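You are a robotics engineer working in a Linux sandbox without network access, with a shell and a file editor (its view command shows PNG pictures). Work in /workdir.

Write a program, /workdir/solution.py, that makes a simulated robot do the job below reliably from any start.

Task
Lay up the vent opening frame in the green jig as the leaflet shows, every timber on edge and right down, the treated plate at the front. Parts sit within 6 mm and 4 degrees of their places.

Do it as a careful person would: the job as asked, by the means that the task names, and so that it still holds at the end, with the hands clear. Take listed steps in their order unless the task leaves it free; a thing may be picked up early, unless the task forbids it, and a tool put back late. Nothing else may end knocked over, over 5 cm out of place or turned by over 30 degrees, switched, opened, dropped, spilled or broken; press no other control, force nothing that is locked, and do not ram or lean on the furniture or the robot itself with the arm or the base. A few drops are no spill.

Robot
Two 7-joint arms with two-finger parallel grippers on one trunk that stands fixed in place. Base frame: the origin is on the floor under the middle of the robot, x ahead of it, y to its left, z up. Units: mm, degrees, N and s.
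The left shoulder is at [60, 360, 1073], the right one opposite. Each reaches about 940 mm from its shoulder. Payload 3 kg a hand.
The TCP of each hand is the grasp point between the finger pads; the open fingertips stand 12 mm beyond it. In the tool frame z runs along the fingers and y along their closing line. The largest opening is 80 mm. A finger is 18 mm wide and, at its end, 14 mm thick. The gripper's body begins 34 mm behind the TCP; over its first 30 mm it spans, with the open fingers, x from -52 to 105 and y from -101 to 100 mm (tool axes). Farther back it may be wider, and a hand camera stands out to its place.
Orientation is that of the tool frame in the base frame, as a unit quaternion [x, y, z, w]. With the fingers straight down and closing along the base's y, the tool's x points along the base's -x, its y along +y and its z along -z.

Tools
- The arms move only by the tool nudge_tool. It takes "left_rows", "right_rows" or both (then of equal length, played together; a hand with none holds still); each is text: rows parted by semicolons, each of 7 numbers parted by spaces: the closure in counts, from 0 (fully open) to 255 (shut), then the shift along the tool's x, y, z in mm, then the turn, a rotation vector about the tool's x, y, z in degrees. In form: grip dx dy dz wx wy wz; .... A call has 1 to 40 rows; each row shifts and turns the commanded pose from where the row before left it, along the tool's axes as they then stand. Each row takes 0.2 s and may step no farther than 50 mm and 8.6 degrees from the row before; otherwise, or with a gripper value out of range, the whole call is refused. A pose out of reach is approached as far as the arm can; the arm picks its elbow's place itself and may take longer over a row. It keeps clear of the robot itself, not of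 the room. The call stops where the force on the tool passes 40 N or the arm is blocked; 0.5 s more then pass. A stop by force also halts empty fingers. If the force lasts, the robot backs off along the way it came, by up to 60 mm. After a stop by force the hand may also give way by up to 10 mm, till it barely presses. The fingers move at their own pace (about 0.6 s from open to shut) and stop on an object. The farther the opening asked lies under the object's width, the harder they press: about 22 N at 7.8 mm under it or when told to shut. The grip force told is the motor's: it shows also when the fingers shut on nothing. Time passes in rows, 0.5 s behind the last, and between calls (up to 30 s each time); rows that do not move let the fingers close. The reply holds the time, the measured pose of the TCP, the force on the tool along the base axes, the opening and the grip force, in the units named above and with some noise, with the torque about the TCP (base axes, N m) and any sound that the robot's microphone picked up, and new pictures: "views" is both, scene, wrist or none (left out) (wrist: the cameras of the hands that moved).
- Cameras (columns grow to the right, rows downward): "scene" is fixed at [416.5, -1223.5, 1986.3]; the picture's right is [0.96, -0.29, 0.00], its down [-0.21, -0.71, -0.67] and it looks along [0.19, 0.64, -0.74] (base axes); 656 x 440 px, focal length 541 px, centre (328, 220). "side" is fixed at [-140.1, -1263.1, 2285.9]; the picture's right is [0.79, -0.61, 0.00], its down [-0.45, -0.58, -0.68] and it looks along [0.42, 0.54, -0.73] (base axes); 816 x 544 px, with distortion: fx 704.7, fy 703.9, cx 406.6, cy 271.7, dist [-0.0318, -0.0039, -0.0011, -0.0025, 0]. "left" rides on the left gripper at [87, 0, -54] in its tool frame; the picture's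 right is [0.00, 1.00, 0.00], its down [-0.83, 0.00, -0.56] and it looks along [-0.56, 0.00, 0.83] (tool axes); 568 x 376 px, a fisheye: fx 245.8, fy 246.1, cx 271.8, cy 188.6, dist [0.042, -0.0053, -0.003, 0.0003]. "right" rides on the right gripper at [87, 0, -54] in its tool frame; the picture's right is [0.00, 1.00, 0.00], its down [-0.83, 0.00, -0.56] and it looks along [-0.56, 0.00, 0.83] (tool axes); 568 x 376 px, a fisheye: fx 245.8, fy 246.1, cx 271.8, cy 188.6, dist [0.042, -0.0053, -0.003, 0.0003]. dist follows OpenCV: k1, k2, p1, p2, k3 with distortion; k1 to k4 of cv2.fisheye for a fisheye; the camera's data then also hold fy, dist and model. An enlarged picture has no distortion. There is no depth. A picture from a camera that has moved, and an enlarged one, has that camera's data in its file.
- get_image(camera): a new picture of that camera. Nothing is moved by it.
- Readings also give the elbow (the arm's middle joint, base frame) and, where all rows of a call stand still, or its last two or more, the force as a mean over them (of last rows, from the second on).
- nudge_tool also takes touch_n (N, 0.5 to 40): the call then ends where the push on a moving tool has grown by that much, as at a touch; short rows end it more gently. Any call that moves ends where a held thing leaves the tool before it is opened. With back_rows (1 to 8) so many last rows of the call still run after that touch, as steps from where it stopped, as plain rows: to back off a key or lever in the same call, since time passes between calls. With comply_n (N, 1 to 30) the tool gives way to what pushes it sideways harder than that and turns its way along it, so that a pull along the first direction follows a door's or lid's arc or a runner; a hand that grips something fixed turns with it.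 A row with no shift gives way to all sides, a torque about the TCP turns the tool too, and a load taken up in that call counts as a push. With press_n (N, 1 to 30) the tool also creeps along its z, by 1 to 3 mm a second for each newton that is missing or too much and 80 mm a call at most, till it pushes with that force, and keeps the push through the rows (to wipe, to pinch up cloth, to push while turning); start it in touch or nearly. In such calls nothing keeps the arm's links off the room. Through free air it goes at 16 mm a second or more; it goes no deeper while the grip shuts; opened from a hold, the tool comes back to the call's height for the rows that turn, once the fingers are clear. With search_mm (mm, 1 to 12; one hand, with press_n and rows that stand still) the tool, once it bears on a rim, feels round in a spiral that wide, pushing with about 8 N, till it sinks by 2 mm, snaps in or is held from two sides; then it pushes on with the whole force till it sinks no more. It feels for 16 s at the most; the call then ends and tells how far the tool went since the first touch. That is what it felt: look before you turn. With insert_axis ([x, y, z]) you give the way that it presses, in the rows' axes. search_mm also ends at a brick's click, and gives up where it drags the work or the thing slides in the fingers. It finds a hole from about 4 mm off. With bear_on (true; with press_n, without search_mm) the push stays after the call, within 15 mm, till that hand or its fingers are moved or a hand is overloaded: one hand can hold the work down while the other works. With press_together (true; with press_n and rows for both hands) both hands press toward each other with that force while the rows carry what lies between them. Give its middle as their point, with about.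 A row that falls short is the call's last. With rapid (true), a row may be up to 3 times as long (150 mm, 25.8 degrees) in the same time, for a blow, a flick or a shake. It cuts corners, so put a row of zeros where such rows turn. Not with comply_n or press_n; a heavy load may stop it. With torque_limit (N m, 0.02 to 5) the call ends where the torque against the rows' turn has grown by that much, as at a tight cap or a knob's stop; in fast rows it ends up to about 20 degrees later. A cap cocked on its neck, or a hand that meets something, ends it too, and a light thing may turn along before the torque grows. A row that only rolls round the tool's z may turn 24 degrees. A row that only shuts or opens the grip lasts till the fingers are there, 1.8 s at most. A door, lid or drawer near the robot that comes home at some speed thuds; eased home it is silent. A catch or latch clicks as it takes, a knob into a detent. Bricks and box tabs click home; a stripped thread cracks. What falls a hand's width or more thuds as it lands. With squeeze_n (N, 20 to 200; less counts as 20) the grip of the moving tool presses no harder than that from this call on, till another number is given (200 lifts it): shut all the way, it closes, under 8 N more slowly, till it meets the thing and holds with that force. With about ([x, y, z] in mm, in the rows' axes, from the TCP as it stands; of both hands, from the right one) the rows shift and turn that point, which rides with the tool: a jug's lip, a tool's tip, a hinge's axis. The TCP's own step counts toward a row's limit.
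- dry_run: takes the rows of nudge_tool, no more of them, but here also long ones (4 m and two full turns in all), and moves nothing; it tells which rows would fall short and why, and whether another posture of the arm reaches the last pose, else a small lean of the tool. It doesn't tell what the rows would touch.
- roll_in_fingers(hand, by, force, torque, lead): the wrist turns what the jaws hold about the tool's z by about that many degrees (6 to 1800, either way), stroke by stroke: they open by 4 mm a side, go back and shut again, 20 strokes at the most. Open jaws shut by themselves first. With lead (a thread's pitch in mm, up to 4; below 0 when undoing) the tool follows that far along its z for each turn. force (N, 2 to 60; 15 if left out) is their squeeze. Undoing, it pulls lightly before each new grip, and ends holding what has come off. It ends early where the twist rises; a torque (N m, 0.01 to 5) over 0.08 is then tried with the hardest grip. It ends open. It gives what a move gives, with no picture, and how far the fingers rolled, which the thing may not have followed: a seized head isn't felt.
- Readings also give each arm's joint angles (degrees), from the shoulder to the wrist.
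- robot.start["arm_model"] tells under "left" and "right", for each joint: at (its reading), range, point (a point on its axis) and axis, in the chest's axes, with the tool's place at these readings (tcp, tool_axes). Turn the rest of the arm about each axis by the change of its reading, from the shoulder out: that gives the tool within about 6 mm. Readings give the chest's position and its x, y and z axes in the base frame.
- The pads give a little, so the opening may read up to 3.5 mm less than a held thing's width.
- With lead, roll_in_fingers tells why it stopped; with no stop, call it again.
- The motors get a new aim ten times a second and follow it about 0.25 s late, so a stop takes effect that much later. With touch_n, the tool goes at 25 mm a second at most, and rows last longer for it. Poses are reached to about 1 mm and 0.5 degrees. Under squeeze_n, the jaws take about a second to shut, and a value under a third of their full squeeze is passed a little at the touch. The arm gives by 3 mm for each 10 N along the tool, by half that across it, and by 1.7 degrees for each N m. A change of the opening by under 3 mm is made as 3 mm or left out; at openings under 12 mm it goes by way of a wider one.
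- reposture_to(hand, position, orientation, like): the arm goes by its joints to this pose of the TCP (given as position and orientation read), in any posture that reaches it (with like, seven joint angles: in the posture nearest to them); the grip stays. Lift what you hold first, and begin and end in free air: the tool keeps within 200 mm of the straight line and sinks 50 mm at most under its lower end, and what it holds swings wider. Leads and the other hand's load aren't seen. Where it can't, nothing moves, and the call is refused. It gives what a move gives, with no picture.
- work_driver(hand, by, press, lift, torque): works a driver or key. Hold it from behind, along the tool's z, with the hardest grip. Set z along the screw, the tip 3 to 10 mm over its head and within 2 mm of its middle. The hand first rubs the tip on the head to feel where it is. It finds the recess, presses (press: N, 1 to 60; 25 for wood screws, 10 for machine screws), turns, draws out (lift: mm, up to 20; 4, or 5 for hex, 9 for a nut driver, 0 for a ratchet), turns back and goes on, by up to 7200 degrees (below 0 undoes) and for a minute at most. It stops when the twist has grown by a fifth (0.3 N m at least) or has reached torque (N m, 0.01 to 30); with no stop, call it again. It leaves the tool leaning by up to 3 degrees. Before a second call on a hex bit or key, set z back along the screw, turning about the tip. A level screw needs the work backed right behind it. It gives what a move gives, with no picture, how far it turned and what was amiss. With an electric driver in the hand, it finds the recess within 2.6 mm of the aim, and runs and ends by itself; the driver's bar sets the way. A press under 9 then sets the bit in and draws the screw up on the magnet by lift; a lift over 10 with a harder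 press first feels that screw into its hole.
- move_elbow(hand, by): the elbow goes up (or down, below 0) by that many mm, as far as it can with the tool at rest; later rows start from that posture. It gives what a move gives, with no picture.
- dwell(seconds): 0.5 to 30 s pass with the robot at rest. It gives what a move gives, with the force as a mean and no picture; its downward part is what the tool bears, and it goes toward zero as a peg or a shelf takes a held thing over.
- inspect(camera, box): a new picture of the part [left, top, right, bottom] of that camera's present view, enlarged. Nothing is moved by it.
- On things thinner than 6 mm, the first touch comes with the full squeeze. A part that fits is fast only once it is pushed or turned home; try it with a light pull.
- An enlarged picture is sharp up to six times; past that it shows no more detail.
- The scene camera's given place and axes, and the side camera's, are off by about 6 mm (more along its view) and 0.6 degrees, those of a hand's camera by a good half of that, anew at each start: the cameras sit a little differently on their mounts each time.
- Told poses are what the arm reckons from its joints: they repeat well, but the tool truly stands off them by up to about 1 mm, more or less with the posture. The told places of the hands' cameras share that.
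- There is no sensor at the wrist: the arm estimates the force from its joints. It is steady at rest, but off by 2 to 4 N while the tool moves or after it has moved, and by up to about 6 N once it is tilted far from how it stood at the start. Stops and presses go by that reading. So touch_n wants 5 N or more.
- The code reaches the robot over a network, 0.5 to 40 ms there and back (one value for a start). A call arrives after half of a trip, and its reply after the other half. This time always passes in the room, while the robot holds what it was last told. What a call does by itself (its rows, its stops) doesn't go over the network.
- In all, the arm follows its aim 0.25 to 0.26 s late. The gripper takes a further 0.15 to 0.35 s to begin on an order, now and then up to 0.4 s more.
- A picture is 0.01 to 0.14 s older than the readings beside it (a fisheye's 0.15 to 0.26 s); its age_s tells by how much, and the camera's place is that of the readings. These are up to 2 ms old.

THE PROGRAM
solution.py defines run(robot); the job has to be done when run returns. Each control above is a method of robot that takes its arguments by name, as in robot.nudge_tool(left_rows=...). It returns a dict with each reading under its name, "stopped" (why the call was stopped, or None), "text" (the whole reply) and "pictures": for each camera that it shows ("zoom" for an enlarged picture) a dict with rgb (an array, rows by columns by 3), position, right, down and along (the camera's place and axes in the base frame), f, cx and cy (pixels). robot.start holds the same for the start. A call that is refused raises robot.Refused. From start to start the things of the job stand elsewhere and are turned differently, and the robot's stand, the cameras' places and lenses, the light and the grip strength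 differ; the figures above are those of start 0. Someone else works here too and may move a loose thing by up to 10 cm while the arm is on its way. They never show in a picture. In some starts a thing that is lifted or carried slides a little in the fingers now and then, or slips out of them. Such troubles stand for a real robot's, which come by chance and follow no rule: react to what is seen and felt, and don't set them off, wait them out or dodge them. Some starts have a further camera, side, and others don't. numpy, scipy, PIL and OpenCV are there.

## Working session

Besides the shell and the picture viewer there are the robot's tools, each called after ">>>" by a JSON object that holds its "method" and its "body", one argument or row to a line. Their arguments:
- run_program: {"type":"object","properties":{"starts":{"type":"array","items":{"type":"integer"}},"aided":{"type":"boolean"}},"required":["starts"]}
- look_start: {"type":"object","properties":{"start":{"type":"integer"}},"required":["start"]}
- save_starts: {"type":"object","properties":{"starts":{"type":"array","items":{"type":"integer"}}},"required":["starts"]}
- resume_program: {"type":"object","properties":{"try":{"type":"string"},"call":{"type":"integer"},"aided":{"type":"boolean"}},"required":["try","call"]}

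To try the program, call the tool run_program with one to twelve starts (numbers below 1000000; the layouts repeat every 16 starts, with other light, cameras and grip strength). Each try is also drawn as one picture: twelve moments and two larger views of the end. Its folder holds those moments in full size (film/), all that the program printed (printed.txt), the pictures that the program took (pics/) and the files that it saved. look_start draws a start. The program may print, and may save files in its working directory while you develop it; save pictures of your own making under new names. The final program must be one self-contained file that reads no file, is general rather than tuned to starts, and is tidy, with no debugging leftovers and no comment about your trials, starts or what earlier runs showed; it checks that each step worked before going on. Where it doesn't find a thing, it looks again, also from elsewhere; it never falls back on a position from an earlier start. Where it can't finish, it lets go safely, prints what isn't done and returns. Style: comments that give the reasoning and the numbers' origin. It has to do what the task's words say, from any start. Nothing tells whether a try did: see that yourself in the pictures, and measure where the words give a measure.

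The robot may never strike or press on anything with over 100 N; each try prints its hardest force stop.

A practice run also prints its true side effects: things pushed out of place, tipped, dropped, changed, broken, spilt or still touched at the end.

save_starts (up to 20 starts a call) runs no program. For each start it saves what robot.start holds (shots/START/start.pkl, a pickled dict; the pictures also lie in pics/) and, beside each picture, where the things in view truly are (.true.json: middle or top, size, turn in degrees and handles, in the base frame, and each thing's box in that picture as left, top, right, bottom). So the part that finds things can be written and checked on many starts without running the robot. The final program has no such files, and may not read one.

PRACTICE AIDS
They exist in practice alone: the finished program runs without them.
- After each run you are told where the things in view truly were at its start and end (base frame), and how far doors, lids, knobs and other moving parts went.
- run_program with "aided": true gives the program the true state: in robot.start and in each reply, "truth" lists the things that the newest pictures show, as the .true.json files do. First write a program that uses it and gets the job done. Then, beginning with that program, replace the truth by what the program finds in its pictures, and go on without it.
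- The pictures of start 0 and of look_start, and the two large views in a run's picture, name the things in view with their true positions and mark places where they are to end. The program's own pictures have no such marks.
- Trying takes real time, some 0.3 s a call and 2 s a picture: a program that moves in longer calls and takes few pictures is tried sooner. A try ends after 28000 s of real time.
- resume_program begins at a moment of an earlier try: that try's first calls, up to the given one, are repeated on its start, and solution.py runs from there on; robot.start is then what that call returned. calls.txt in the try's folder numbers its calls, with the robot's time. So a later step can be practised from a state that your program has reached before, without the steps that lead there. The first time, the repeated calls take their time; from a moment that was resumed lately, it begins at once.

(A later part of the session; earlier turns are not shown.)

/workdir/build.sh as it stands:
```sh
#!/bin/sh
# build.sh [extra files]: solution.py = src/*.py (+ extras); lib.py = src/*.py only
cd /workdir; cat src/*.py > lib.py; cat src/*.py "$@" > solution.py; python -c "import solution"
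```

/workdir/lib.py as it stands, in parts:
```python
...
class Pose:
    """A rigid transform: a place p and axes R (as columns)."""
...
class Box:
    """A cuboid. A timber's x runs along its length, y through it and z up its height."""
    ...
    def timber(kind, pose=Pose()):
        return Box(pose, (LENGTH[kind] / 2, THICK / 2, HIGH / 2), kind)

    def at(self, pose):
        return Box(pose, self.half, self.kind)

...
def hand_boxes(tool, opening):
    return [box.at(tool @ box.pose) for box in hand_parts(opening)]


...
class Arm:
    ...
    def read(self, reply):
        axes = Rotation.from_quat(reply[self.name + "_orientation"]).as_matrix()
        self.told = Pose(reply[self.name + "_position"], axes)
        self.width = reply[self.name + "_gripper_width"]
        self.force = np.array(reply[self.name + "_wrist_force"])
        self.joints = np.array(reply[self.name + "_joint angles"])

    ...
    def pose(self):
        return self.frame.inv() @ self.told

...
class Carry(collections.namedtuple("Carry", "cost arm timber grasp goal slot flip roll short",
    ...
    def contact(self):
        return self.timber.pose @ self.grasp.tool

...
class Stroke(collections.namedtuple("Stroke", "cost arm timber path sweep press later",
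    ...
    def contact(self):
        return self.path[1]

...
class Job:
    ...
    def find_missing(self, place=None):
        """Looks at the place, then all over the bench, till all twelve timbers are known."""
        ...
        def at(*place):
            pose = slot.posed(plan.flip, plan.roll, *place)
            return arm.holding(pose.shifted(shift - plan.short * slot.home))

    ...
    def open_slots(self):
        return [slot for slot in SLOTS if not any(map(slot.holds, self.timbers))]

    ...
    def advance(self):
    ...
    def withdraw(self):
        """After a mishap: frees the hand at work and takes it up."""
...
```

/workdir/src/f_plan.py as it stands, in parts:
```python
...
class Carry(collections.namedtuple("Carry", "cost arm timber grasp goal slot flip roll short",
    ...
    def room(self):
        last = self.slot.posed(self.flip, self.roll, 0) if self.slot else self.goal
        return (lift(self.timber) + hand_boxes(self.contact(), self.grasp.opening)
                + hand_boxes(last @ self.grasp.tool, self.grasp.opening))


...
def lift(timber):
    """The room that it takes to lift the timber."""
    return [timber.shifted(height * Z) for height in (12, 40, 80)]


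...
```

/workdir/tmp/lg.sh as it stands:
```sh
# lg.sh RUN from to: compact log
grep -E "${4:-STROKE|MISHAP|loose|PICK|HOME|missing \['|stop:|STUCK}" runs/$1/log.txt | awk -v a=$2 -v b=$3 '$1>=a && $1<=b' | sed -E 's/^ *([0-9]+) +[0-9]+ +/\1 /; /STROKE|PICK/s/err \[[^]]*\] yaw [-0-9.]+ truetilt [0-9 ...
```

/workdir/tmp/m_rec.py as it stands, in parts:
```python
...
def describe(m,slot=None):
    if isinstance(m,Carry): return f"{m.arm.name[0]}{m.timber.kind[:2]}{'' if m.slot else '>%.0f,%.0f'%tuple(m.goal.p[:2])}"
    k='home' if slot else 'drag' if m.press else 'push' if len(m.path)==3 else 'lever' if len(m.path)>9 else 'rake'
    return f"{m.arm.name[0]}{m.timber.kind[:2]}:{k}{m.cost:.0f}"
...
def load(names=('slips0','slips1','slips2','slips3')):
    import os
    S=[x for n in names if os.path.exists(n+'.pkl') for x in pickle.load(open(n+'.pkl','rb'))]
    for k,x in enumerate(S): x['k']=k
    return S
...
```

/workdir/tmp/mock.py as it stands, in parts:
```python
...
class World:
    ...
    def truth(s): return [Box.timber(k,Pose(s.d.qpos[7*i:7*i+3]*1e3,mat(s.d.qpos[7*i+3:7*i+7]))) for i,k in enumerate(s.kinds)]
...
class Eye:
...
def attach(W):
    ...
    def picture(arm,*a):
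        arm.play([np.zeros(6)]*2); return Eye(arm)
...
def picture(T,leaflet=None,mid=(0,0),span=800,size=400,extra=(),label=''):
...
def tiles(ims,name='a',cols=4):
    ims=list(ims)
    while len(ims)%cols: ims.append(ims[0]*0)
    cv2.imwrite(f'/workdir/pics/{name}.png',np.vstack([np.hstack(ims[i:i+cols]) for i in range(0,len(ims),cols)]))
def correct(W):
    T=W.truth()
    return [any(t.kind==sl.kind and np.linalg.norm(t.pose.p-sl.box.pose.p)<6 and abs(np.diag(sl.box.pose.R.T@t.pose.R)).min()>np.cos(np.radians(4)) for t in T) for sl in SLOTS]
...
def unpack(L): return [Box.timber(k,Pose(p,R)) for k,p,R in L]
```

```bash
cd /workdir; cat tmp/mock.py; cat tmp/res.py; cat tmp/reg.py; cat tmp/reg.sh
```

```text
# development mock: MuJoCo bench with floating hands; perception replaced by noisy truth
import sys,os; sys.path.insert(0,'/workdir'); sys.path.insert(0,os.environ.get('LIBDIR','/workdir'))
import mujoco,json,glob,pickle,time,cv2,numpy as np,lib
from lib import *
from data import KIND
from scipy.spatial.transform import Rotation as Rot
np.set_printoptions(suppress=True,linewidth=200,precision=0)
J0=np.array([711,-150,818.])
LF={0:(231,265,279,-159),1:(227,291,373,-105),2:(231,222,354,-163),3:(250,294,329,-119),8:(313,178,262,-240),15:(379,215,344,-201),4:(208,316,327,-87),5:(405,186,286,-217),6:(293,321,262,-98),7:(370,184,314,-233),9:(333,300,239,-109),10:(282,163,286,-257),11:(374,225,304,-189),12:(252,240,316,-175),13:(390,251,312,-162),14:(253,377,234,-43)}
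def layout(s):
    T={}
    for f in glob.glob(f'/workdir/shots/{s}/pics/*.true.json'):
        for x in json.load(open(f))['things']:
            if x['name'] in KIND: T[str(x['centre'])]=x
    tim=[Box.timber(KIND[x['name']],Pose([x['centre'][0]-711,x['centre'][1]+150,26.5],turn(Z,x['yaw']))) for _,x in sorted(T.items())]
    bl,br=np.array(LF[s],float).reshape(2,2); d=bl-br
    return tim,Box(Pose((*(bl+br)/2,BENCH),turn(Z,np.degrees(np.arctan2(-d[0],d[1]))))@Pose(R=turn(Y,30))@Pose((30,0,148)),(38,220,158))
def quat(R): return np.roll(Rot.from_matrix(R).as_quat(),1)
def mat(q): return Rot.from_quat(np.roll(q,-1)).as_matrix()
def f(v): return ' '.join(f'{x:.6f}' for x in np.ravel(v))
def geom(b,extra=''): return f'<geom type="box" size="{f(b.half/1e3)}" pos="{f(b.pose.p/1e3)}" quat="{f(quat(b.pose.R))}" {extra}/>'
def verts(kind):
    h=Box.timber(kind).half; g=2 if kind=='cripple' else 0
    return [c*(h-CHAMFER*np.eye(3)[a])/1e3 for c in CORNERS for a in range(3) if a!=g]
class Refused(Exception): pass
class World:
    Refused=Refused
    def __init__(s,timbers,leaflet,rng):
        s.rng=rng; s.kinds=[t.kind for t in timbers]; s.leaflet=leaflet
        mu=rng.uniform(.38,.5); hands=''
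        for h in('left','right'):
            P=hand_parts(0.0); body=''.join(geom(Box(b.pose,b.half-1),'contype="2" conaffinity="1" mass="0" friction="0.6"') for b in P[4:])
            fing=''
            for k,sd in enumerate((-1,1)):
                fing+=f'''<body gravcomp="1"><joint name="{h}f{k}" type="slide" axis="0 {sd} 0" damping="350" range="0 0.04" armature="0.5"/>{geom(Box(P[k].pose,(9,7,11+TIP)),f'name="{h}p{k}" contype="2" conaffinity="1" priority="1" friction="1.0" mass="0.05"')}{geom(Box(P[2+k].pose.shifted((0,0,-1.5)),(9,6,22)),'contype="2" conaffinity="1" mass="0.02" friction="0.5"')}</body>'''
            hands+=f'''<body name="{h}" gravcomp="1"><inertial pos="0 0 0" mass="3" diaginertia="0.03 0.03 0.03"/>'''+''.join(f'<joint name="{h}{i}" type="slide" axis="{f(np.eye(3)[i])}" stiffness="{k}" damping="{1.6*np.sqrt(3*k)}"/>' for i,k in enumerate((4500,4500,2800)))+f'<joint name="{h}3" type="ball" stiffness="45" damping="2"/>{body}{fing}</body>'
        xml=f'''<mujoco><option timestep="0.002" cone="elliptic" impratio="8" integrator="implicitfast"/><compiler angle="radian"/>
<default><geom solref="0.006 1" solimp="0.95 0.99 0.001" friction="{mu}"/></default>
<asset>{''.join(f'<mesh name="{k}" vertex="{f(verts(k))}"/>' for k in LENGTH)}</asset><worldbody>
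{geom(Box.spanning(-286,560,-720,800,-60,BENCH))}{geom(BASE)}{''.join(map(geom,JIG))}{geom(Box(leaflet.pose@Pose((-20,0,0)),(10,210,148)),'name="leaflet"')}<geom type="plane" size="5 5 1" pos="0 0 -0.818"/>
{''.join(f'<body name="t{i}"><freejoint/><geom type="mesh" mesh="{t.kind}" mass="{LENGTH[t.kind]*WEIGHT/9.81}"/></body>' for i,t in enumerate(timbers))}{hands}</worldbody>
<equality>{''.join(f'<joint joint1="{h}f0" joint2="{h}f1" solref="0.005 1"/>' for h in('left','right'))}</equality>
<actuator>{''.join(f'<position joint="{h}f{k}" kp="6000" forcerange="-30 30"/>' for h in('left','right') for k in(0,1))}</actuator></mujoco>'''
        s.m=m=mujoco.MjModel.from_xml_string(xml); s.d=d=mujoco.MjData(m); s.n=len(timbers)
        for i,t in enumerate(timbers): s.put(i,t.pose)
        s.q={h:m.joint(h+'0').qposadr[0] for h in('left','right')}; s.v={h:m.joint(h+'0').dofadr[0] for h in('left','right')}
        s.cmd={}; s.clock=0; s.calls=0; s.hold=None; s.slip_at=None; s.slips=0; s.slip_chance=0; s.peak=0; s.leaf=0; s.lg=m.geom('leaflet').id; s.events=[]; s.limp=0
        for k,h in enumerate(('left','right')):
            s.jump(h,Pose(PARKING[h]-J0,DOWN)); d.qpos[s.q[h]+7:s.q[h]+9]=0.04; d.ctrl[2*k:2*k+2]=0.04
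        mujoco.mj_step(m,d,100); s.start=s.reply(None)
    def put(s,i,p): s.d.qpos[7*i:7*i+7]=[*p.p/1e3,*quat(p.R)]; s.d.qvel[6*i:6*i+6]=0
    def truth(s): return [Box.timber(k,Pose(s.d.qpos[7*i:7*i+3]*1e3,mat(s.d.qpos[7*i+3:7*i+7]))) for i,k in enumerate(s.kinds)]
    def tool(s,h): q=s.d.qpos[s.q[h]:]; return Pose(q[:3]*1e3,mat(q[3:7]))
    def width(s,h): return s.d.qpos[s.q[h]+7:s.q[h]+9].sum()*1e3
    def aim(s,h,p): s.cmd[h]=p; s.m.qpos_spring[s.q[h]:s.q[h]+7]=[*p.p/1e3,*quat(p.R)]
    def jump(s,h,p): s.aim(h,p); q=s.q[h]; s.d.qpos[q:q+7]=s.m.qpos_spring[q:q+7]; s.d.qvel[s.v[h]:s.v[h]+6]=0
    def force(s,h):
        q,v=s.q[h],s.v[h]; return np.array([4500,4500,2800])*(s.d.qpos[q:q+3]-s.m.qpos_spring[q:q+3])+s.m.dof_damping[v:v+3]*s.d.qvel[v:v+3]
    def reply(s,stop,text=''):
        r=dict(stopped=stop,text=text,clock=s.clock)
        for h in s.q:
            t=s.tool(h); r.update({h+'_position':t.p+J0,h+'_orientation':Rot.from_matrix(t.R).as_quat(),h+'_gripper_width':s.width(h),h+'_wrist_force':s.force(h),h+'_joint angles':np.zeros(7)})
        return r
    def reposture_to(s,hand,position,orientation,like): s.jump(hand,Pose(np.array(position)-J0,DOWN)); return s.reply(None)
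    def reach(s,h,p):
        x,y,z=(p.p+J0-WRIST_BACK*p.R[:,2]-SHOULDER[h])@p.R
        return np.hypot(z,np.hypot(x,y)-WRIST_SIDE)<720
    def tick(s,h):
        mujoco.mj_step(s.m,s.d,10); s.clock+=0.02
        if s.d.ncon and (s.d.contact.geom==s.lg).any(): s.leaf+=1
        if s.limp and s.clock>s.limp: s.limp=0; s.pads(h,1.0)
        if s.hold is not None:
            i,seat,z0=s.hold; z=s.d.qpos[7*i+2]*1e3
            if s.slip_at is None and z>z0+15:
                s.slip_at=s.clock+s.rng.uniform(*s.window) if s.rng.random()<s.slip_chance else np.inf
            if s.slip_at is not None and s.clock>s.slip_at:
                s.slip_at=np.inf; s.slips+=1; s.limp=s.clock+0.5; s.pads(h,1e-4); s.on_slip()
            if np.linalg.norm(s.tool(h).local(s.d.qpos[7*i:7*i+3]*1e3)-seat)>30: s.hold=None; return True
    window=(0.2,9)
    def on_slip(s): pass
    def pads(s,h,mu):
        for k in(0,1): s.m.geom(f'{h}p{k}').friction[0]=mu
    def calm(s,h,a,b):
        if s.hold is not None or abs(s.d.qvel[:6*s.n]).max()>0.02: return False
        return hand_room([a,b],80.0,s.truth()+FIXED+[s.leaflet]).min()>28
    def nudge_tool(s,left_rows=None,right_rows=None,touch_n=None,press_n=None):
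        h='left' if left_rows else 'right'; k=0 if left_rows else 2; s.calls+=1
        rows=np.array([r.split() for r in (left_rows or right_rows).split(';')],float)
        if len(rows)>40 or np.linalg.norm(rows[:,1:4],axis=1).max()>50 or np.linalg.norm(rows[:,4:],axis=1).max()>8.6: raise Refused(str(abs(rows).max(0)))
        f0=s.force(h); stop=None; text=''
        for row in [*rows,None]:
            a=s.cmd[h]; step=np.zeros(6) if row is None else row[1:]; b=a.nudged(step)
            if row is not None:
                want=0.04*(1-row[0]/255)
                if want>0.001: s.hold=None
                s.d.ctrl[k:k+2]=want if want>0.001 else -0.002
                if not s.reach(h,b) and step.any(): text='out of reach'; b=a; step=step*0
            if not press_n and s.calm(h,a,b):
                s.jump(h,b); s.clock+=0.2; s.d.qpos[s.q[h]+7:s.q[h]+9]=max(s.d.ctrl[k],0)
                if text: break
                continue
            n=25 if row is None else max(10,int(np.linalg.norm(step[:3])/0.5) if touch_n else 0)
            way=unit(b.p-a.p)
            for j in range(n):
                p=s.cmd[h].nudged(step/n) if press_n else a.nudged(step*(j+1)/n)
                if press_n: p=p.shifted(p.R[:,2]*np.clip(2*(press_n+s.force(h)@p.R[:,2]),-20,16)*0.02)
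                s.aim(h,p)
                if s.tick(h): stop='the held thing left the tool'; break
                F=s.force(h); s.peak=max(s.peak,np.linalg.norm(F))
                if np.linalg.norm(F)>40: stop='force'; s.events.append('force stop'); break
                if touch_n and row is not None and -(F-f0)@way>touch_n: stop='touch'; break
            if stop or text: break
        if stop:
            t=s.tool(h); s.aim(h,Pose(t.p,s.cmd[h].R))
            for j in range(25): s.tick(h)
        if s.hold is None and s.d.ctrl[k]<0 and s.width(h)>30 and not s.limp:
            t=s.tool(h); T=s.truth(); i=int(np.argmin([distances(t.p[None],[b])[0] for b in T])); s.hold=(i,t.local(T[i].pose.p),T[i].pose.p[2]); s.slip_at=None
        return s.reply(stop,text)
    def rest(s):
        for _ in range(100):
            if abs(s.d.qvel[:6*s.n]).max()<0.02: break
            mujoco.mj_step(s.m,s.d,20)
FLIPS=[np.eye(3),turn(X,180),turn(Y,180),turn(Z,180)]
class Eye:
    def __init__(s,arm): s.camera=arm.pose@MOUNT
    def shows(s,p,b=()): return np.ones(len(p),bool)
def attach(W):
    rng=W.rng
    def seen(t,level=None):
        p=t.pose.shifted(rng.normal(size=3)*(0.4,0.4,0.3))
        t=t.at(Pose(p.p,turn(rng.normal(size=3),0.1)@p.R))
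        if abs(t.pose.R[2]).max()>np.cos(np.radians(1.2)):
            z=t.pose.p[2]; t=levelled(t,FIXED)[0]; t.pose.p[2]=z
        return t
    def near(timber):
        c=[t for t in W.truth() if t.kind==timber.kind and same_place(t,timber,14)]
        if not c: return None
        t=c[0]; return t.at(max((t.pose@Pose(R=F) for F in FLIPS),key=lambda p:np.trace(p.R.T@timber.pose.R)))
    def refine(timber,*a,**k):
        t=near(timber); return (seen(t),0.8) if t else (timber,0.0)
    def search(kinds,views,region,known,fallen,hunches=()):
        W.rest(); return [seen(t) for t in W.truth() if t.pose.p[2]>-50 and not any(k.kind==t.kind and same_place(k,t,14) for k in known)]
    def in_fingers(held,view,pushed):
        if W.hold is None: return held,0
        t=W.truth()[W.hold[0]]; tool=view.camera@MOUNT.inv()
        return held.at(max((tool.inv()@t.pose@Pose(R=F) for F in FLIPS),key=lambda p:np.trace(p.R.T@held.pose.R))),0.5
    def picture(arm,*a):
        arm.play([np.zeros(6)]*2); return Eye(arm)
    lib.refine,lib.search,lib.in_fingers,Arm.picture=refine,search,in_fingers,picture
    job=Job(W)
    for a in job.arms: a.frame=Pose(J0); job.parked.add(a)
    job.timbers=[seen(t) for t in W.truth()]; job.leaflet=W.leaflet
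    return job
COL={'sole plate':(90,170,110),'top plate':(150,200,230),'king stud':(120,160,240),'header':(200,170,120),'jack stud':(200,130,200),'cripple':(80,220,240),'sill':(180,180,255)}
def picture(T,leaflet=None,mid=(0,0),span=800,size=400,extra=(),label=''):
    eye=np.array([mid[0]-420,mid[1]-150,1000.]); f=unit(np.array([*mid,20])-eye); r=unit(np.cross(f,Z)); R=np.array([r,np.cross(f,r),f]).T
    u,v=np.meshgrid(np.arange(size)-size/2,np.arange(int(size*.8))-size*.4); rays=np.stack([u,v,0*u+size*1100/span],-1)@R.T
    im=np.zeros(u.shape+(3,)); depth=np.full(u.shape,np.inf)
    things=[(Box.spanning(-286,560,-720,800,-60,BENCH),(110,120,130)),(BASE,(140,150,160))]+[(b,(70,100,30)) for b in JIG]+[(t,COL[t.kind]) for t in T]+[(b,(60,60,255)) for b in extra]+([(leaflet,(255,255,255))] if leaflet else [])
    for b,c in things:
        o=b.pose.local(eye); d=rays@b.pose.R+1e-9; a1,a2=(-b.half-o)/d,(b.half-o)/d; lo=np.minimum(a1,a2); t=lo.max(-1); ok=(t<np.maximum(a1,a2).min(-1))&(t<depth)&(t>0)
        ax=lo.argmax(-1); P=abs(o+d*t[...,None]); edge=((b.half-P)<1.6).sum(-1)>1
        im[ok]=(np.array(c)*((0.55+0.45*abs(b.pose.R[2])[ax])*np.where(edge,.45,1))[...,None])[ok]; depth[ok]=t[ok]
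    im=im.astype(np.uint8); cv2.putText(im,label,(4,16),0,0.5,(255,255,255),1); return im
def tiles(ims,name='a',cols=4):
    ims=list(ims)
    while len(ims)%cols: ims.append(ims[0]*0)
    cv2.imwrite(f'/workdir/pics/{name}.png',np.vstack([np.hstack(ims[i:i+cols]) for i in range(0,len(ims),cols)]))
def correct(W):
    T=W.truth()
    return [any(t.kind==sl.kind and np.linalg.norm(t.pose.p-sl.box.pose.p)<6 and abs(np.diag(sl.box.pose.R.T@t.pose.R)).min()>np.cos(np.radians(4)) for t in T) for sl in SLOTS]
def pack(T): return [(t.kind,t.pose.p,t.pose.R) for t in T]
def unpack(L): return [Box.timber(k,Pose(p,R)) for k,p,R in L]


def restore(robot,path,n):
    """Job as it was at the last saved state before call n."""
    S=_pk.load(open(path,'rb'))['states']; st=[s for s in S if s['n']<=n][-1]
    job=Job(robot); job.timbers=[Box.timber(k,Pose(p,R)) for k,p,R in st['timbers']]
    for a in job.arms:
        p,R,e,ap,aR,o=st['arms'][a.name]; a.frame=Pose(p,R); a.error=e; a.opening=o
        if st['n']==n: a.aim=Pose(ap,aR)
        if a.name in st['parked']: job.parked.add(a)
    job.leaflet=Box(Pose(*st['leaflet'][:2]),st['leaflet'][2]); job.area=st['area']
    return job
# perception regression: (views, known, lost truth) cases -> found / missed / ghosts
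import sys; sys.path.insert(0,'/workdir')
import os,pickle,time,numpy as np,lib,rv
from lib import *; from data import *
np.set_printoptions(suppress=True,linewidth=200,precision=2)
J=np.array([711,-150,818.])
def old():
    for d in sorted(glob.glob('/workdir/runs/010_start*')):
        s=int(d.split('start')[1]); D=load(s); cal=cals(s)
        for k in (1,2,4,5):
            if f'mess{k}_0' not in D: continue
            V=[view(D,f'mess{k}_{i}',cal) for i in range(5)]
            T=list({str(x):x for i in range(5) for x in D[f'mess{k}_{i}']['truth'] if x['name'] in KIND}.values())
            mid=np.mean([v.camera.p for v in V],0)*[1,1,0]+[0,(50 if D[f'mess{k}_0']['hand']=='right' else -50),0]
            known=[]; lost=[]
            for x in T:
                c=np.array(x['centre'])-J
                if x['tilt']==0 and abs(c[2]-26)<1.5: known.append(Box.timber(KIND[x['name']],Pose(c,turn(Z,x['yaw']))))
                elif (abs(c-mid)[:2]<200).all(): lost.append((KIND[x['name']],c,x['tilt']))
            if lost: yield f'8_{s}_{k}',V,known,lost,mid
def saved():
    for f in sorted(glob.glob('/workdir/tmp/cases/*.pkl')):
        c=pickle.load(open(f,'rb')); V=[]
        for d in c['views']:
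            rgb=cv2.imdecode(d['png'],1)[:,:,::-1].copy(); v=View(dict(d['meta'],rgb=rgb),d['tcp'],d['opening'],Pose(*d['frame']),d['error']); v.rgb=rgb; V.append(v)
        yield os.path.basename(f)[:-4],V,[Box.timber(k,Pose(p,R)) for k,p,R in c['known']],c['lost'],c['mid']
def harvest(run):
    """Saves each rescan of a run whose scene has a timber that is not standing."""
    r=rv.Run(run); idx=[i for i,d in enumerate(r.views) if 'rescan' in d['stack']]; os.makedirs('/workdir/tmp/cases',exist_ok=True); last=None
    for g in [idx[i:i+5] for i in range(0,len(idx)-4,5)]:
        ds=[r.views[i] for i in g]; T=list({str(x):x for d in ds for x in d['truth'] if x['name'] in KIND}.values()); known=r.timbers(ds[0]['n']); lost=[]; keep=[]
        mid=np.mean([Pose(*d['frame']).local(d['tcp']) for d in ds],0)*[1,1,0]
        for x in T:
            c=np.array(x['centre'])-J; up=x['tilt'] in(0,1,179,180)
            m=[t for t in known if t.kind==KIND[x['name']] and np.linalg.norm(t.pose.p-c)<5 and t.tilt()<2 and up]
            if m: keep.append(m[0])
            elif (abs(c-mid)[:2]<260).all(): lost.append((KIND[x['name']],c,x['tilt']))
        key=str([(k,(c/15).round()) for k,c,_ in lost])
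        if lost and key!=last:
            last=key; pickle.dump(dict(views=[dict(d,png=np.fromfile(r.files[i],np.uint8),truth=None) for d,i in zip(ds,g)],known=[(t.kind,t.pose.p,t.pose.R) for t in keep],lost=lost,mid=mid),open(f'/workdir/tmp/cases/{run[:3]}_{run.split("start")[1]}_{ds[0]["n"]}.pkl','wb'))
def test(cases,part=0,parts=1,only=None):
    n=bad=0; B=[]; t0=time.time()
    for i,(name,V,known,lost,mid) in enumerate(cases):
        if i%parts!=part or only and name not in only: continue
        F=search([l[0] for l in lost],V,Box(Pose(mid+[0,0,140]),(380,380,165)),known,True); out=[]; wrong=False
        for kind,c,tilt in lost:
            b=min([b for b in F if b.kind==kind],key=lambda b:np.linalg.norm(b.pose.p-c),default=None); n+=1
            e=b is None or np.linalg.norm(b.pose.p-c)>6 or abs(min(b.tilt(),180-b.tilt())-min(tilt,180-tilt))>5; bad+=e; wrong|=e
            bk=b and backing(b,V,JIG+known+[f for f in F if f is not b])
            if not e: B.append(bk)
            out.append(f'{kind[:3]} t{tilt} {c.round()} '+('MISSING' if b is None else f'b{bk:.2f} d{np.linalg.norm(b.pose.p-c):.0f} t{b.tilt():.0f}'+' BAD'*int(e)))
        if wrong or only: print(name,' | '.join(out),flush=True)
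    print('cases',n,'bad',bad,'backing',np.percentile(B or [0],[0,10,50]),f'{time.time()-t0:.0f}s')
if __name__=='__main__':
    import itertools
    if sys.argv[1]=='harvest': [harvest(r) for r in sys.argv[2:]]
    elif sys.argv[1]=='only': test(itertools.chain(old() if any(a[:2]=='8_' for a in sys.argv) else [],saved()),only=sys.argv[2:])
    else: test(itertools.chain(old() if 'old' in sys.argv[1] else [],saved() if 'new' in sys.argv[1] else []),int(sys.argv[2]),2)
cd /workdir; export OMP_NUM_THREADS=1; (python tmp/reg.py ${1:-oldnew} 0 > tmp/r0.txt 2>&1 & python tmp/reg.py ${1:-oldnew} 1 > tmp/r1.txt 2>&1; wait); cat tmp/r0.txt tmp/r1.txt | cut -c1-200
```

```bash
cd /workdir; cat > tmp/m_real.py <<'EOF'
# a state of a real run, continued in the mock:  m_real.py RUN CALL [moves] [film]
from mock import *
from m_rec import describe
import traceback
def state(run,n,seed=0):
    S=pickle.load(open(f'/workdir/runs/{run}/dbg.pkl','rb'))['states']; st=[s for s in S if s['n']<=n][-1]
    L=Box(Pose(*st['leaflet'][:2]),st['leaflet'][2]); W=World(unpack(st['timbers']),L,np.random.default_rng(seed)); job=attach(W); job.area=st['area']
    return W,job,L
if __name__=='__main__':
    W,job,L=state(sys.argv[1],int(sys.argv[2])); film=[]; nm=job.next_move
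    def next_move():
        t0=time.time(); mv=nm()
        if mv[0]:
            print(describe(*mv),f'pat {job.patience} {time.time()-t0:.0f}s',flush=True)
            film.append(picture(W.truth(),L,mv[0].timber.pose.p[:2]*(0.5,1),span=750,size=400,label=describe(*mv),extra=hand_boxes(mv[0].contact(),0 if isinstance(mv[0],Stroke) else 50)[:2]))
        return mv
    job.next_move=next_move
    for i in range(int(sys.argv[3]) if len(sys.argv)>3 else 6):
        if not job.open_slots(): break
        try: job.advance()
        except Mishap as e: print('!',e); job.withdraw(); job.find_missing(e.place)
        except Stuck as e: print('STUCK',e); break
    print(sum(correct(W)),W.events); tiles(film[:12],cols=min(4,len(film)))
EOF
./build.sh; cd tmp; OMP_NUM_THREADS=1 python m_real.py 044_start48 534 3
```

```text
lja>-84,604 pat 50 45s
lja>-84,604 pat 50 28s
lja>-84,604 pat 50 26s
3 []
```

View /workdir/pics/a.png

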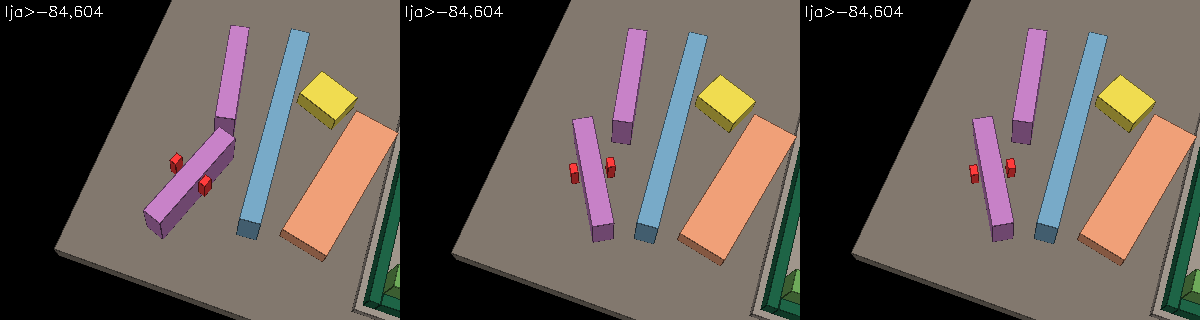

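```bash
cd /workdir; python - <<'EOF'
import re
p='src/f_plan.py'; s=open(p).read()
s=s.replace('''        return (lift(self.timber) + hand_boxes(self.contact(), self.grasp.opening)
                + hand_boxes(last @ self.grasp.tool, self.grasp.opening))''','''        return (lift(self.timber) + hand_boxes(self.contact(), self.grasp.opening)
                + [self.timber.at(last)] + hand_boxes(last @ self.grasp.tool, self.grasp.opening))''')
open(p,'w').write(s)
EOF
./build.sh; cd tmp; OMP_NUM_THREADS=1 python m_real.py 044_start48 534 8
```

```text
lja>-184,544 pat 50 56s
lhe>76,604 pat 50 2s
lki:drag0 pat 50 1sTraceback (most recent call last):
  File "/workdir/tmp/m_real.py", line 20, in <module>
    try: job.advance()
         ~~~~~~~~~~~^^
  File "/workdir/lib.py", line 1965, in advance
    self.stroke(move)
    ~~~~~~~~~~~^^^^^^
  File "/workdir/lib.py", line 1791, in stroke
    self.find_missing(stroke.end())
    ~~~~~~~~~~~~~~~~~^^^^^^^^^^^^^^
  File "/workdir/lib.py", line 1648, in find_missing
    self.rescan(place)
    ~~~~~~~~~~~^^^^^^^
  File "/workdir/lib.py", line 1617, in rescan
    or backing(t, views, JIG + self.others(t)) < -0.15]
       ~~~~~~~^^^^^^^^^^^^^^^^^^^^^^^^^^^^^^^^
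  File "/workdir/lib.py", line 507, in backing
    return merit(timber.kind, timber.pose.p[None], timber.pose.R[None], views, blockers)[0] / girth(timber.kind)
           ~~~~~^^^^^^^^^^^^^^^^^^^^^^^^^^^^^^^^^^^^^^^^^^^^^^^^^^^^^^^^^^^^^^^^^^^^^^^^
  File "/workdir/lib.py", line 494, in merit
    support, weight = evidence(kind, p, R, views, blockers)
                      ~~~~~~~~^^^^^^^^^^^^^^^^^^^^^^^^^^^^^
  File "/workdir/lib.py", line 475, in evidence
    support, seen = view.support(points, along)
                    ^^^^^^^^^^^^
AttributeError: 'Eye' object has no attribute 'support'
```

```bash
cd /workdir; sh tmp/lg.sh 044_start53 0 1000 | head -70; echo; sh tmp/lg.sh 044_start50 0 1500 | tail -32
```

```text
26 stop: stopped in row 15 (right hand): the force on the tool changed by as much as was asked; the commanded pose now [-0 0 1]
66 stop: stopped in row 18 (left hand): the force on the tool changed by as much as was asked; the commanded pose now l [0 -0 -0]
88 PICK left sole plate [77 401 26] h-0 t0 d18 L0 u0 o52 r0 -> slot [-162 -2 174]
95 MISHAP a timber isn't where it was [77 402 26]
114 loose sole plate [57 412 26] h179 t0 err [-0 0 0] yaw 0 truetilt 0
114 PICK left sole plate [57 412 26] h179 t0 d18 L0 u0 o52 r0 -> slot [-162 -2 174]
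125 stop: stopped in row 5 (left hand): the held thing left the tool; the commanded pose is now the measured one [-1 -1 -0]
125 MISHAP a timber slipped from the fingers [58 412 92]
144 loose sole plate [56 411 26] h-0 t0 err [-0 0 0] yaw 0 truetilt 0
144 PICK left sole plate [56 411 26] h-0 t0 d18 L-10 u0 o52 r0 -> slot [-162 -2 174]
158 MISHAP FORCED drop [-61 188 164]
178 loose sole plate [-54 262 84] h86 t89 err [-0 0 0] yaw -0 truetilt 89
178 STROKE right rake cost 0 sole plate [-54 262 84] h86 t89 from [-103 249 114] to [-154 256 91]
194 stop: stopped in row 11 (right hand): the force on the tool changed by as much as was asked; the commanded pose now [1 -1 0]
215 loose sole plate [98 3 61] h-90 t18 err [107 -230 -19] yaw 16 truetilt 88
215 loose king stud [-188 101 82] h-89 t0 err [-112 -227 56] yaw 85 truetilt 0
215 PICK left king stud [-188 101 82] h-89 t0 d18 L0 u0 o52 r0 -> bench [-93 322 26]
225 MISHAP the fingers didn't find the timber's sides [-185 102 83]
246 loose sole plate [98 3 61] h-90 t18 err [107 -230 -19] yaw 16 truetilt 88
246 missing ['king stud']
263 loose sole plate [102 -4 60] h-90 t21 err [111 -238 -20] yaw 16 truetilt 88
263 loose king stud [-184 -44 82] h89 t0 err [-108 -372 56] yaw 84 truetilt 0
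263 PICK left king stud [-184 -44 82] h89 t0 d18 L0 u0 o52 r0 -> bench [-93 322 26]
273 MISHAP a timber isn't where it was [-184 -44 82]
295 loose sole plate [102 -4 60] h-90 t21 err [111 -238 -20] yaw 16 truetilt 88
295 missing ['king stud']
312 loose sole plate [102 -4 60] h-90 t21 err [111 -238 -20] yaw 16 truetilt 88
312 missing ['king stud']
329 loose sole plate [102 -4 60] h-90 t21 err [111 -238 -20] yaw 16 truetilt 88
329 loose king stud [-189 -14 81] h90 t7 err [-113 -342 55] yaw 85 truetilt 0
329 PICK left king stud [-189 -14 81] h90 t7 d18 L0 u0 o52 r0 -> bench [-93 322 26]
345 MISHAP a timber isn't where it was [-190 -14 81]
367 loose sole plate [102 -4 60] h-90 t21 err [111 -238 -20] yaw 16 truetilt 88
367 missing ['king stud']
384 loose sole plate [102 -4 60] h-90 t21 err [111 -238 -20] yaw 16 truetilt 88
384 missing ['king stud']
401 loose sole plate [102 -4 60] h-90 t21 err [111 -238 -20] yaw 16 truetilt 88
401 loose king stud [-184 -30 82] h89 t0 err [-108 -358 56] yaw 84 truetilt 0
401 PICK right king stud [-184 -30 82] h89 t0 d18 L0 u0 o52 r0 -> bench [-133 322 26]
408 MISHAP a timber isn't where it was [-184 -30 82]
427 loose sole plate [102 -4 60] h-90 t21 err [111 -238 -20] yaw 16 truetilt 88
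427 missing ['king stud']
444 loose sole plate [102 -4 60] h-90 t21 err [111 -238 -20] yaw 16 truetilt 88
444 missing ['king stud']
461 loose sole plate [102 -4 60] h-90 t21 err [111 -238 -20] yaw 16 truetilt 88
461 missing ['king stud']
478 loose sole plate [-15 232 71] h75 t86 err [-6 -1 -9] yaw 2 truetilt 88
478 missing ['king stud']
496 loose sole plate [-11 234 75] h74 t85 err [-2 0 -5] yaw 1 truetilt 88
496 missing ['king stud']
515 loose sole plate [-11 234 75] h74 t85 err [-2 0 -5] yaw 1 truetilt 88
515 loose king stud [-185 -131 86] h90 t1 err [-304 209 60] yaw -88 truetilt 0
515 PICK left king stud [-185 -131 86] h90 t1 d18 L-5 u0 o52 r0 -> bench [-173 352 26]
530 MISHAP a timber isn't where it was [-185 -131 87]
550 loose sole plate [-11 234 75] h74 t85 err [-2 0 -5] yaw 1 truetilt 88
550 missing ['king stud']
567 loose sole plate [-11 234 75] h74 t85 err [-2 0 -5] yaw 1 truetilt 88
567 missing ['king stud']
584 loose sole plate [-11 234 75] h74 t85 err [-2 0 -5] yaw 1 truetilt 88
584 loose king stud [-185 -120 81] h-90 t0 err [-304 220 55] yaw -89 truetilt 0
584 PICK right king stud [-185 -120 81] h-90 t0 d18 L0 u0 o52 r0 -> bench [-173 352 26]
591 MISHAP a timber isn't where it was [-186 -120 82]
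610 loose sole plate [-11 234 75] h74 t85 err [-2 0 -5] yaw 1 truetilt 88
610 missing ['king stud']
627 loose sole plate [-11 234 75] h74 t85 err [-2 0 -5] yaw 1 truetilt 88
627 missing ['king stud']
644 loose sole plate [-11 234 75] h74 t85 err [-2 0 -5] yaw 1 truetilt 88
644 missing ['king stud']
661 loose sole plate [-11 234 75] h74 t85 err [-2 0 -5] yaw 1 truetilt 88
661 missing ['king stud']

194 PICK right king stud [101 -329 26] h8 t0 d18 L0 u0 o52 r0 -> slot [0 -219 174]
225 PICK left king stud [-99 326 26] h2 t0 d18 L0 u0 o52 r0 -> slot [0 219 174]
257 PICK right header [-0 -502 26] h1 t0 d18 L0 u0 o52 r0 -> slot [92 1 174]
283 HOME right header [96 0 44] h-90 t0 err [-1 -1 0] yaw 0 truetilt 0
295 PICK left header [71 480 26] h1 t0 d18 L0 u0 o52 r0 -> bench [-105 350 26]
315 stop: stopped in row 9 (left hand): the force on the tool changed by as much as was asked; the commanded pose now li [-0 3 -4]
317 PICK right header [-105 350 26] h0 t0 d12 L0 u0 o52 r0 -> slot [80 1 174]
333 MISHAP FORCED drop [-21 190 171]
354 loose king stud [3 217 44] h-178 t0 err [2 -1 0] yaw -0 truetilt 0
354 loose header [-104 311 102] h-110 t24 err [-0 -0 0] yaw -0 truetilt 24
354 HOME right king stud [3 217 44] h-178 t0 err [2 -1 0] yaw -0 truetilt 0
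372 PICK left header [-104 311 102] h-110 t24 d18 L0 u0 o52 r0 -> bench [-105 350 26]
398 stop: stopped in row 9 (left hand): the force on the tool changed by as much as was asked; the commanded pose now li [-1 2 -4]
400 PICK right header [-104 349 26] h180 t0 d12 L0 u0 o52 r0 -> slot [80 1 174]
417 MISHAP FORCED drop [17 118 172]
439 loose header [-32 193 133] h90 t14 err [-1 -0 0] yaw 0 truetilt 15
439 PICK right header [-32 193 133] h90 t14 d12 L0 u0 o52 r0 -> slot [80 1 174]
476 HOME left king stud [-0 218 44] h-179 t0 err [-1 -1 0] yaw -0 truetilt 0
489 PICK left jack stud [-111 599 26] h22 t0 d12 L0 u0 o52 r0 -> slot [-39 179 174]
519 PICK left jack stud [148 587 26] h166 t0 d18 L-5 u0 o52 r0 -> bench [-105 350 26]
539 PICK right jack stud [-105 349 26] h180 t0 d12 L0 u0 o52 r0 -> slot [-39 -179 174]
570 PICK right cripple [-118 -334 26] h-2 t0 d12 L0 u0 o80 r0 -> slot [-76 -140 162]
587 HOME right cripple [-80 -144 44] h180 t0 err [-1 1 0] yaw 0 truetilt 0
599 PICK left cripple [-25 559 26] h29 t0 d12 L0 u0 o80 r0 -> slot [-76 140 162]
619 HOME right cripple [-80 144 44] h180 t0 err [0 -1 0] yaw 1 truetilt 0
632 PICK right cripple [-225 -305 26] h171 t0 d18 L0 u0 o52 r0 -> slot [-103 0 162]
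644 MISHAP FORCED drop [-127 -58 162]
664 missing ['cripple']
681 missing ['cripple']
698 missing ['cripple']
715 loose cripple [364 -76 18] h16 t87 err [472 68 -25] yaw 16 truetilt 0
715 STUCK no cripple can be got to its place
```

```bash
cd /workdir; python rv.py 044_start53 195 215 215; python tmp/reg.py harvest 044_start46 044_start47 044_start48 044_start49 044_start50 044_start51 044_start52 044_start53; ls tmp/cases | tr '\n' ' '; sh tmp/lg.sh 044_start53 661 2000 | head -30
```

```text
042_0_159.pkl 042_0_206.pkl 043_43_4.pkl 044_46_141.pkl 044_46_177.pkl 044_46_211.pkl 044_46_228.pkl 044_46_247.pkl 044_46_309.pkl 044_46_346.pkl 044_46_451.pkl 044_46_490.pkl 044_46_526.pkl 044_46_552.pkl 044_46_621.pkl 044_46_657.pkl 044_46_694.pkl 044_46_767.pkl 044_47_108.pkl 044_47_141.pkl 044_47_246.pkl 044_47_283.pkl 044_47_318.pkl 044_47_390.pkl 044_47_425.pkl 044_47_483.pkl 044_47_534.pkl 044_47_636.pkl 044_48_109.pkl 044_48_211.pkl 044_48_240.pkl 044_48_274.pkl 044_48_310.pkl 044_48_375.pkl 044_48_408.pkl 044_48_447.pkl 044_48_486.pkl 044_48_520.pkl 044_49_173.pkl 044_49_240.pkl 044_49_277.pkl 044_49_314.pkl 044_49_349.pkl 044_49_409.pkl 044_49_517.pkl 044_49_592.pkl 044_49_635.pkl 044_49_700.pkl 044_49_764.pkl 044_49_917.pkl 044_50_150.pkl 044_50_340.pkl 044_50_425.pkl 044_51_199.pkl 044_51_233.pkl 044_51_292.pkl 044_51_327.pkl 044_51_512.pkl 044_52_203.pkl 044_52_269.pkl 044_52_309.pkl 044_52_380.pkl 044_52_468.pkl 044_52_532.pkl 044_52_572.pkl 044_52_608.pkl 044_52_697.pkl 044_52_732.pkl 044_52_884.pkl 044_53_100.pkl 044_53_1023.pkl 044_53_1103.pkl 044_53_1157.pkl 044_53_164.pkl 044_53_201.pkl 044_53_232.pkl 044_53_279.pkl 044_53_315.pkl 044_53_351.pkl 044_53_387.pkl 044_53_413.pkl 044_53_447.pkl 044_53_763.pkl 044_53_800.pkl 044_53_837.pkl 044_53_857.pkl 044_53_876.pkl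 044_53_896.pkl 044_53_913.pkl 044_53_967.pkl 044_53_984.pkl 661 loose sole plate [-11 234 75] h74 t85 err [-2 0 -5] yaw 1 truetilt 88
661 missing ['king stud']
678 loose sole plate [-11 234 75] h74 t85 err [-2 0 -5] yaw 1 truetilt 88
678 missing ['king stud']
697 loose sole plate [-11 234 75] h74 t85 err [-2 0 -5] yaw 1 truetilt 88
697 missing ['king stud']
715 loose sole plate [-10 235 73] h73 t84 err [-1 1 -7] yaw 0 truetilt 88
715 loose king stud [389 47 27] h74 t49 err [270 388 1] yaw 75 truetilt 0
715 STROKE right drag cost 0 sole plate [-10 235 73] h73 t84 from [2 230 106] to [7 249 107]
724 MISHAP a timber isn't where it was [-11 235 73]
744 loose king stud [389 47 27] h74 t49 err [270 388 1] yaw 75 truetilt 0
744 loose sole plate [-9 233 80] h73 t88 err [-0 -0 -0] yaw 0 truetilt 88
744 STROKE left drag cost 24 sole plate [-9 233 80] h73 t88 from [-21 235 113] to [-15 254 115]
757 stop: stopped in row 10 (left hand): the force on the tool changed by as much as was asked; the commanded pose now l [0 1 2]
777 loose king stud [389 47 27] h74 t49 err [270 388 1] yaw 75 truetilt 0
777 loose sole plate [-4 236 80] h-107 t87 err [-0 -0 -0] yaw 0 truetilt 87
777 STROKE right rake cost 24 sole plate [-4 236 80] h-107 t87 from [-51 261 105] to [-95 278 82]
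793 stop: stopped in row 12 (right hand): the force on the tool changed by as much as was asked; the commanded pose now [0 -1 0]
814 loose king stud [389 47 27] h74 t49 err [270 388 1] yaw 75 truetilt 0
814 loose sole plate [-2 233 81] h-108 t89 err [-8 2 1] yaw 3 truetilt 87
814 STROKE left drag cost 8 sole plate [-2 233 81] h-108 t89 from [8 228 114] to [27 222 114]
831 stop: stopped in row 10 (left hand): the force on the tool changed by as much as was asked; the commanded pose now l [-1 -1 1]
851 loose king stud [389 47 27] h74 t49 err [270 388 1] yaw 75 truetilt 0
851 missing ['sole plate', 'cripple']
872 missing ['sole plate', 'king stud', 'cripple']
890 loose king stud [-73 332 26] h-174 t0 err [-0 0 -0] yaw -0 truetilt 0
890 loose sole plate [22 223 79] h-115 t87 err [-0 0 0] yaw 0 truetilt 87
890 missing ['cripple']
910 loose sole plate [22 222 79] h-115 t87 err [-0 -0 0] yaw 0 truetilt 87
910 missing ['cripple']
```

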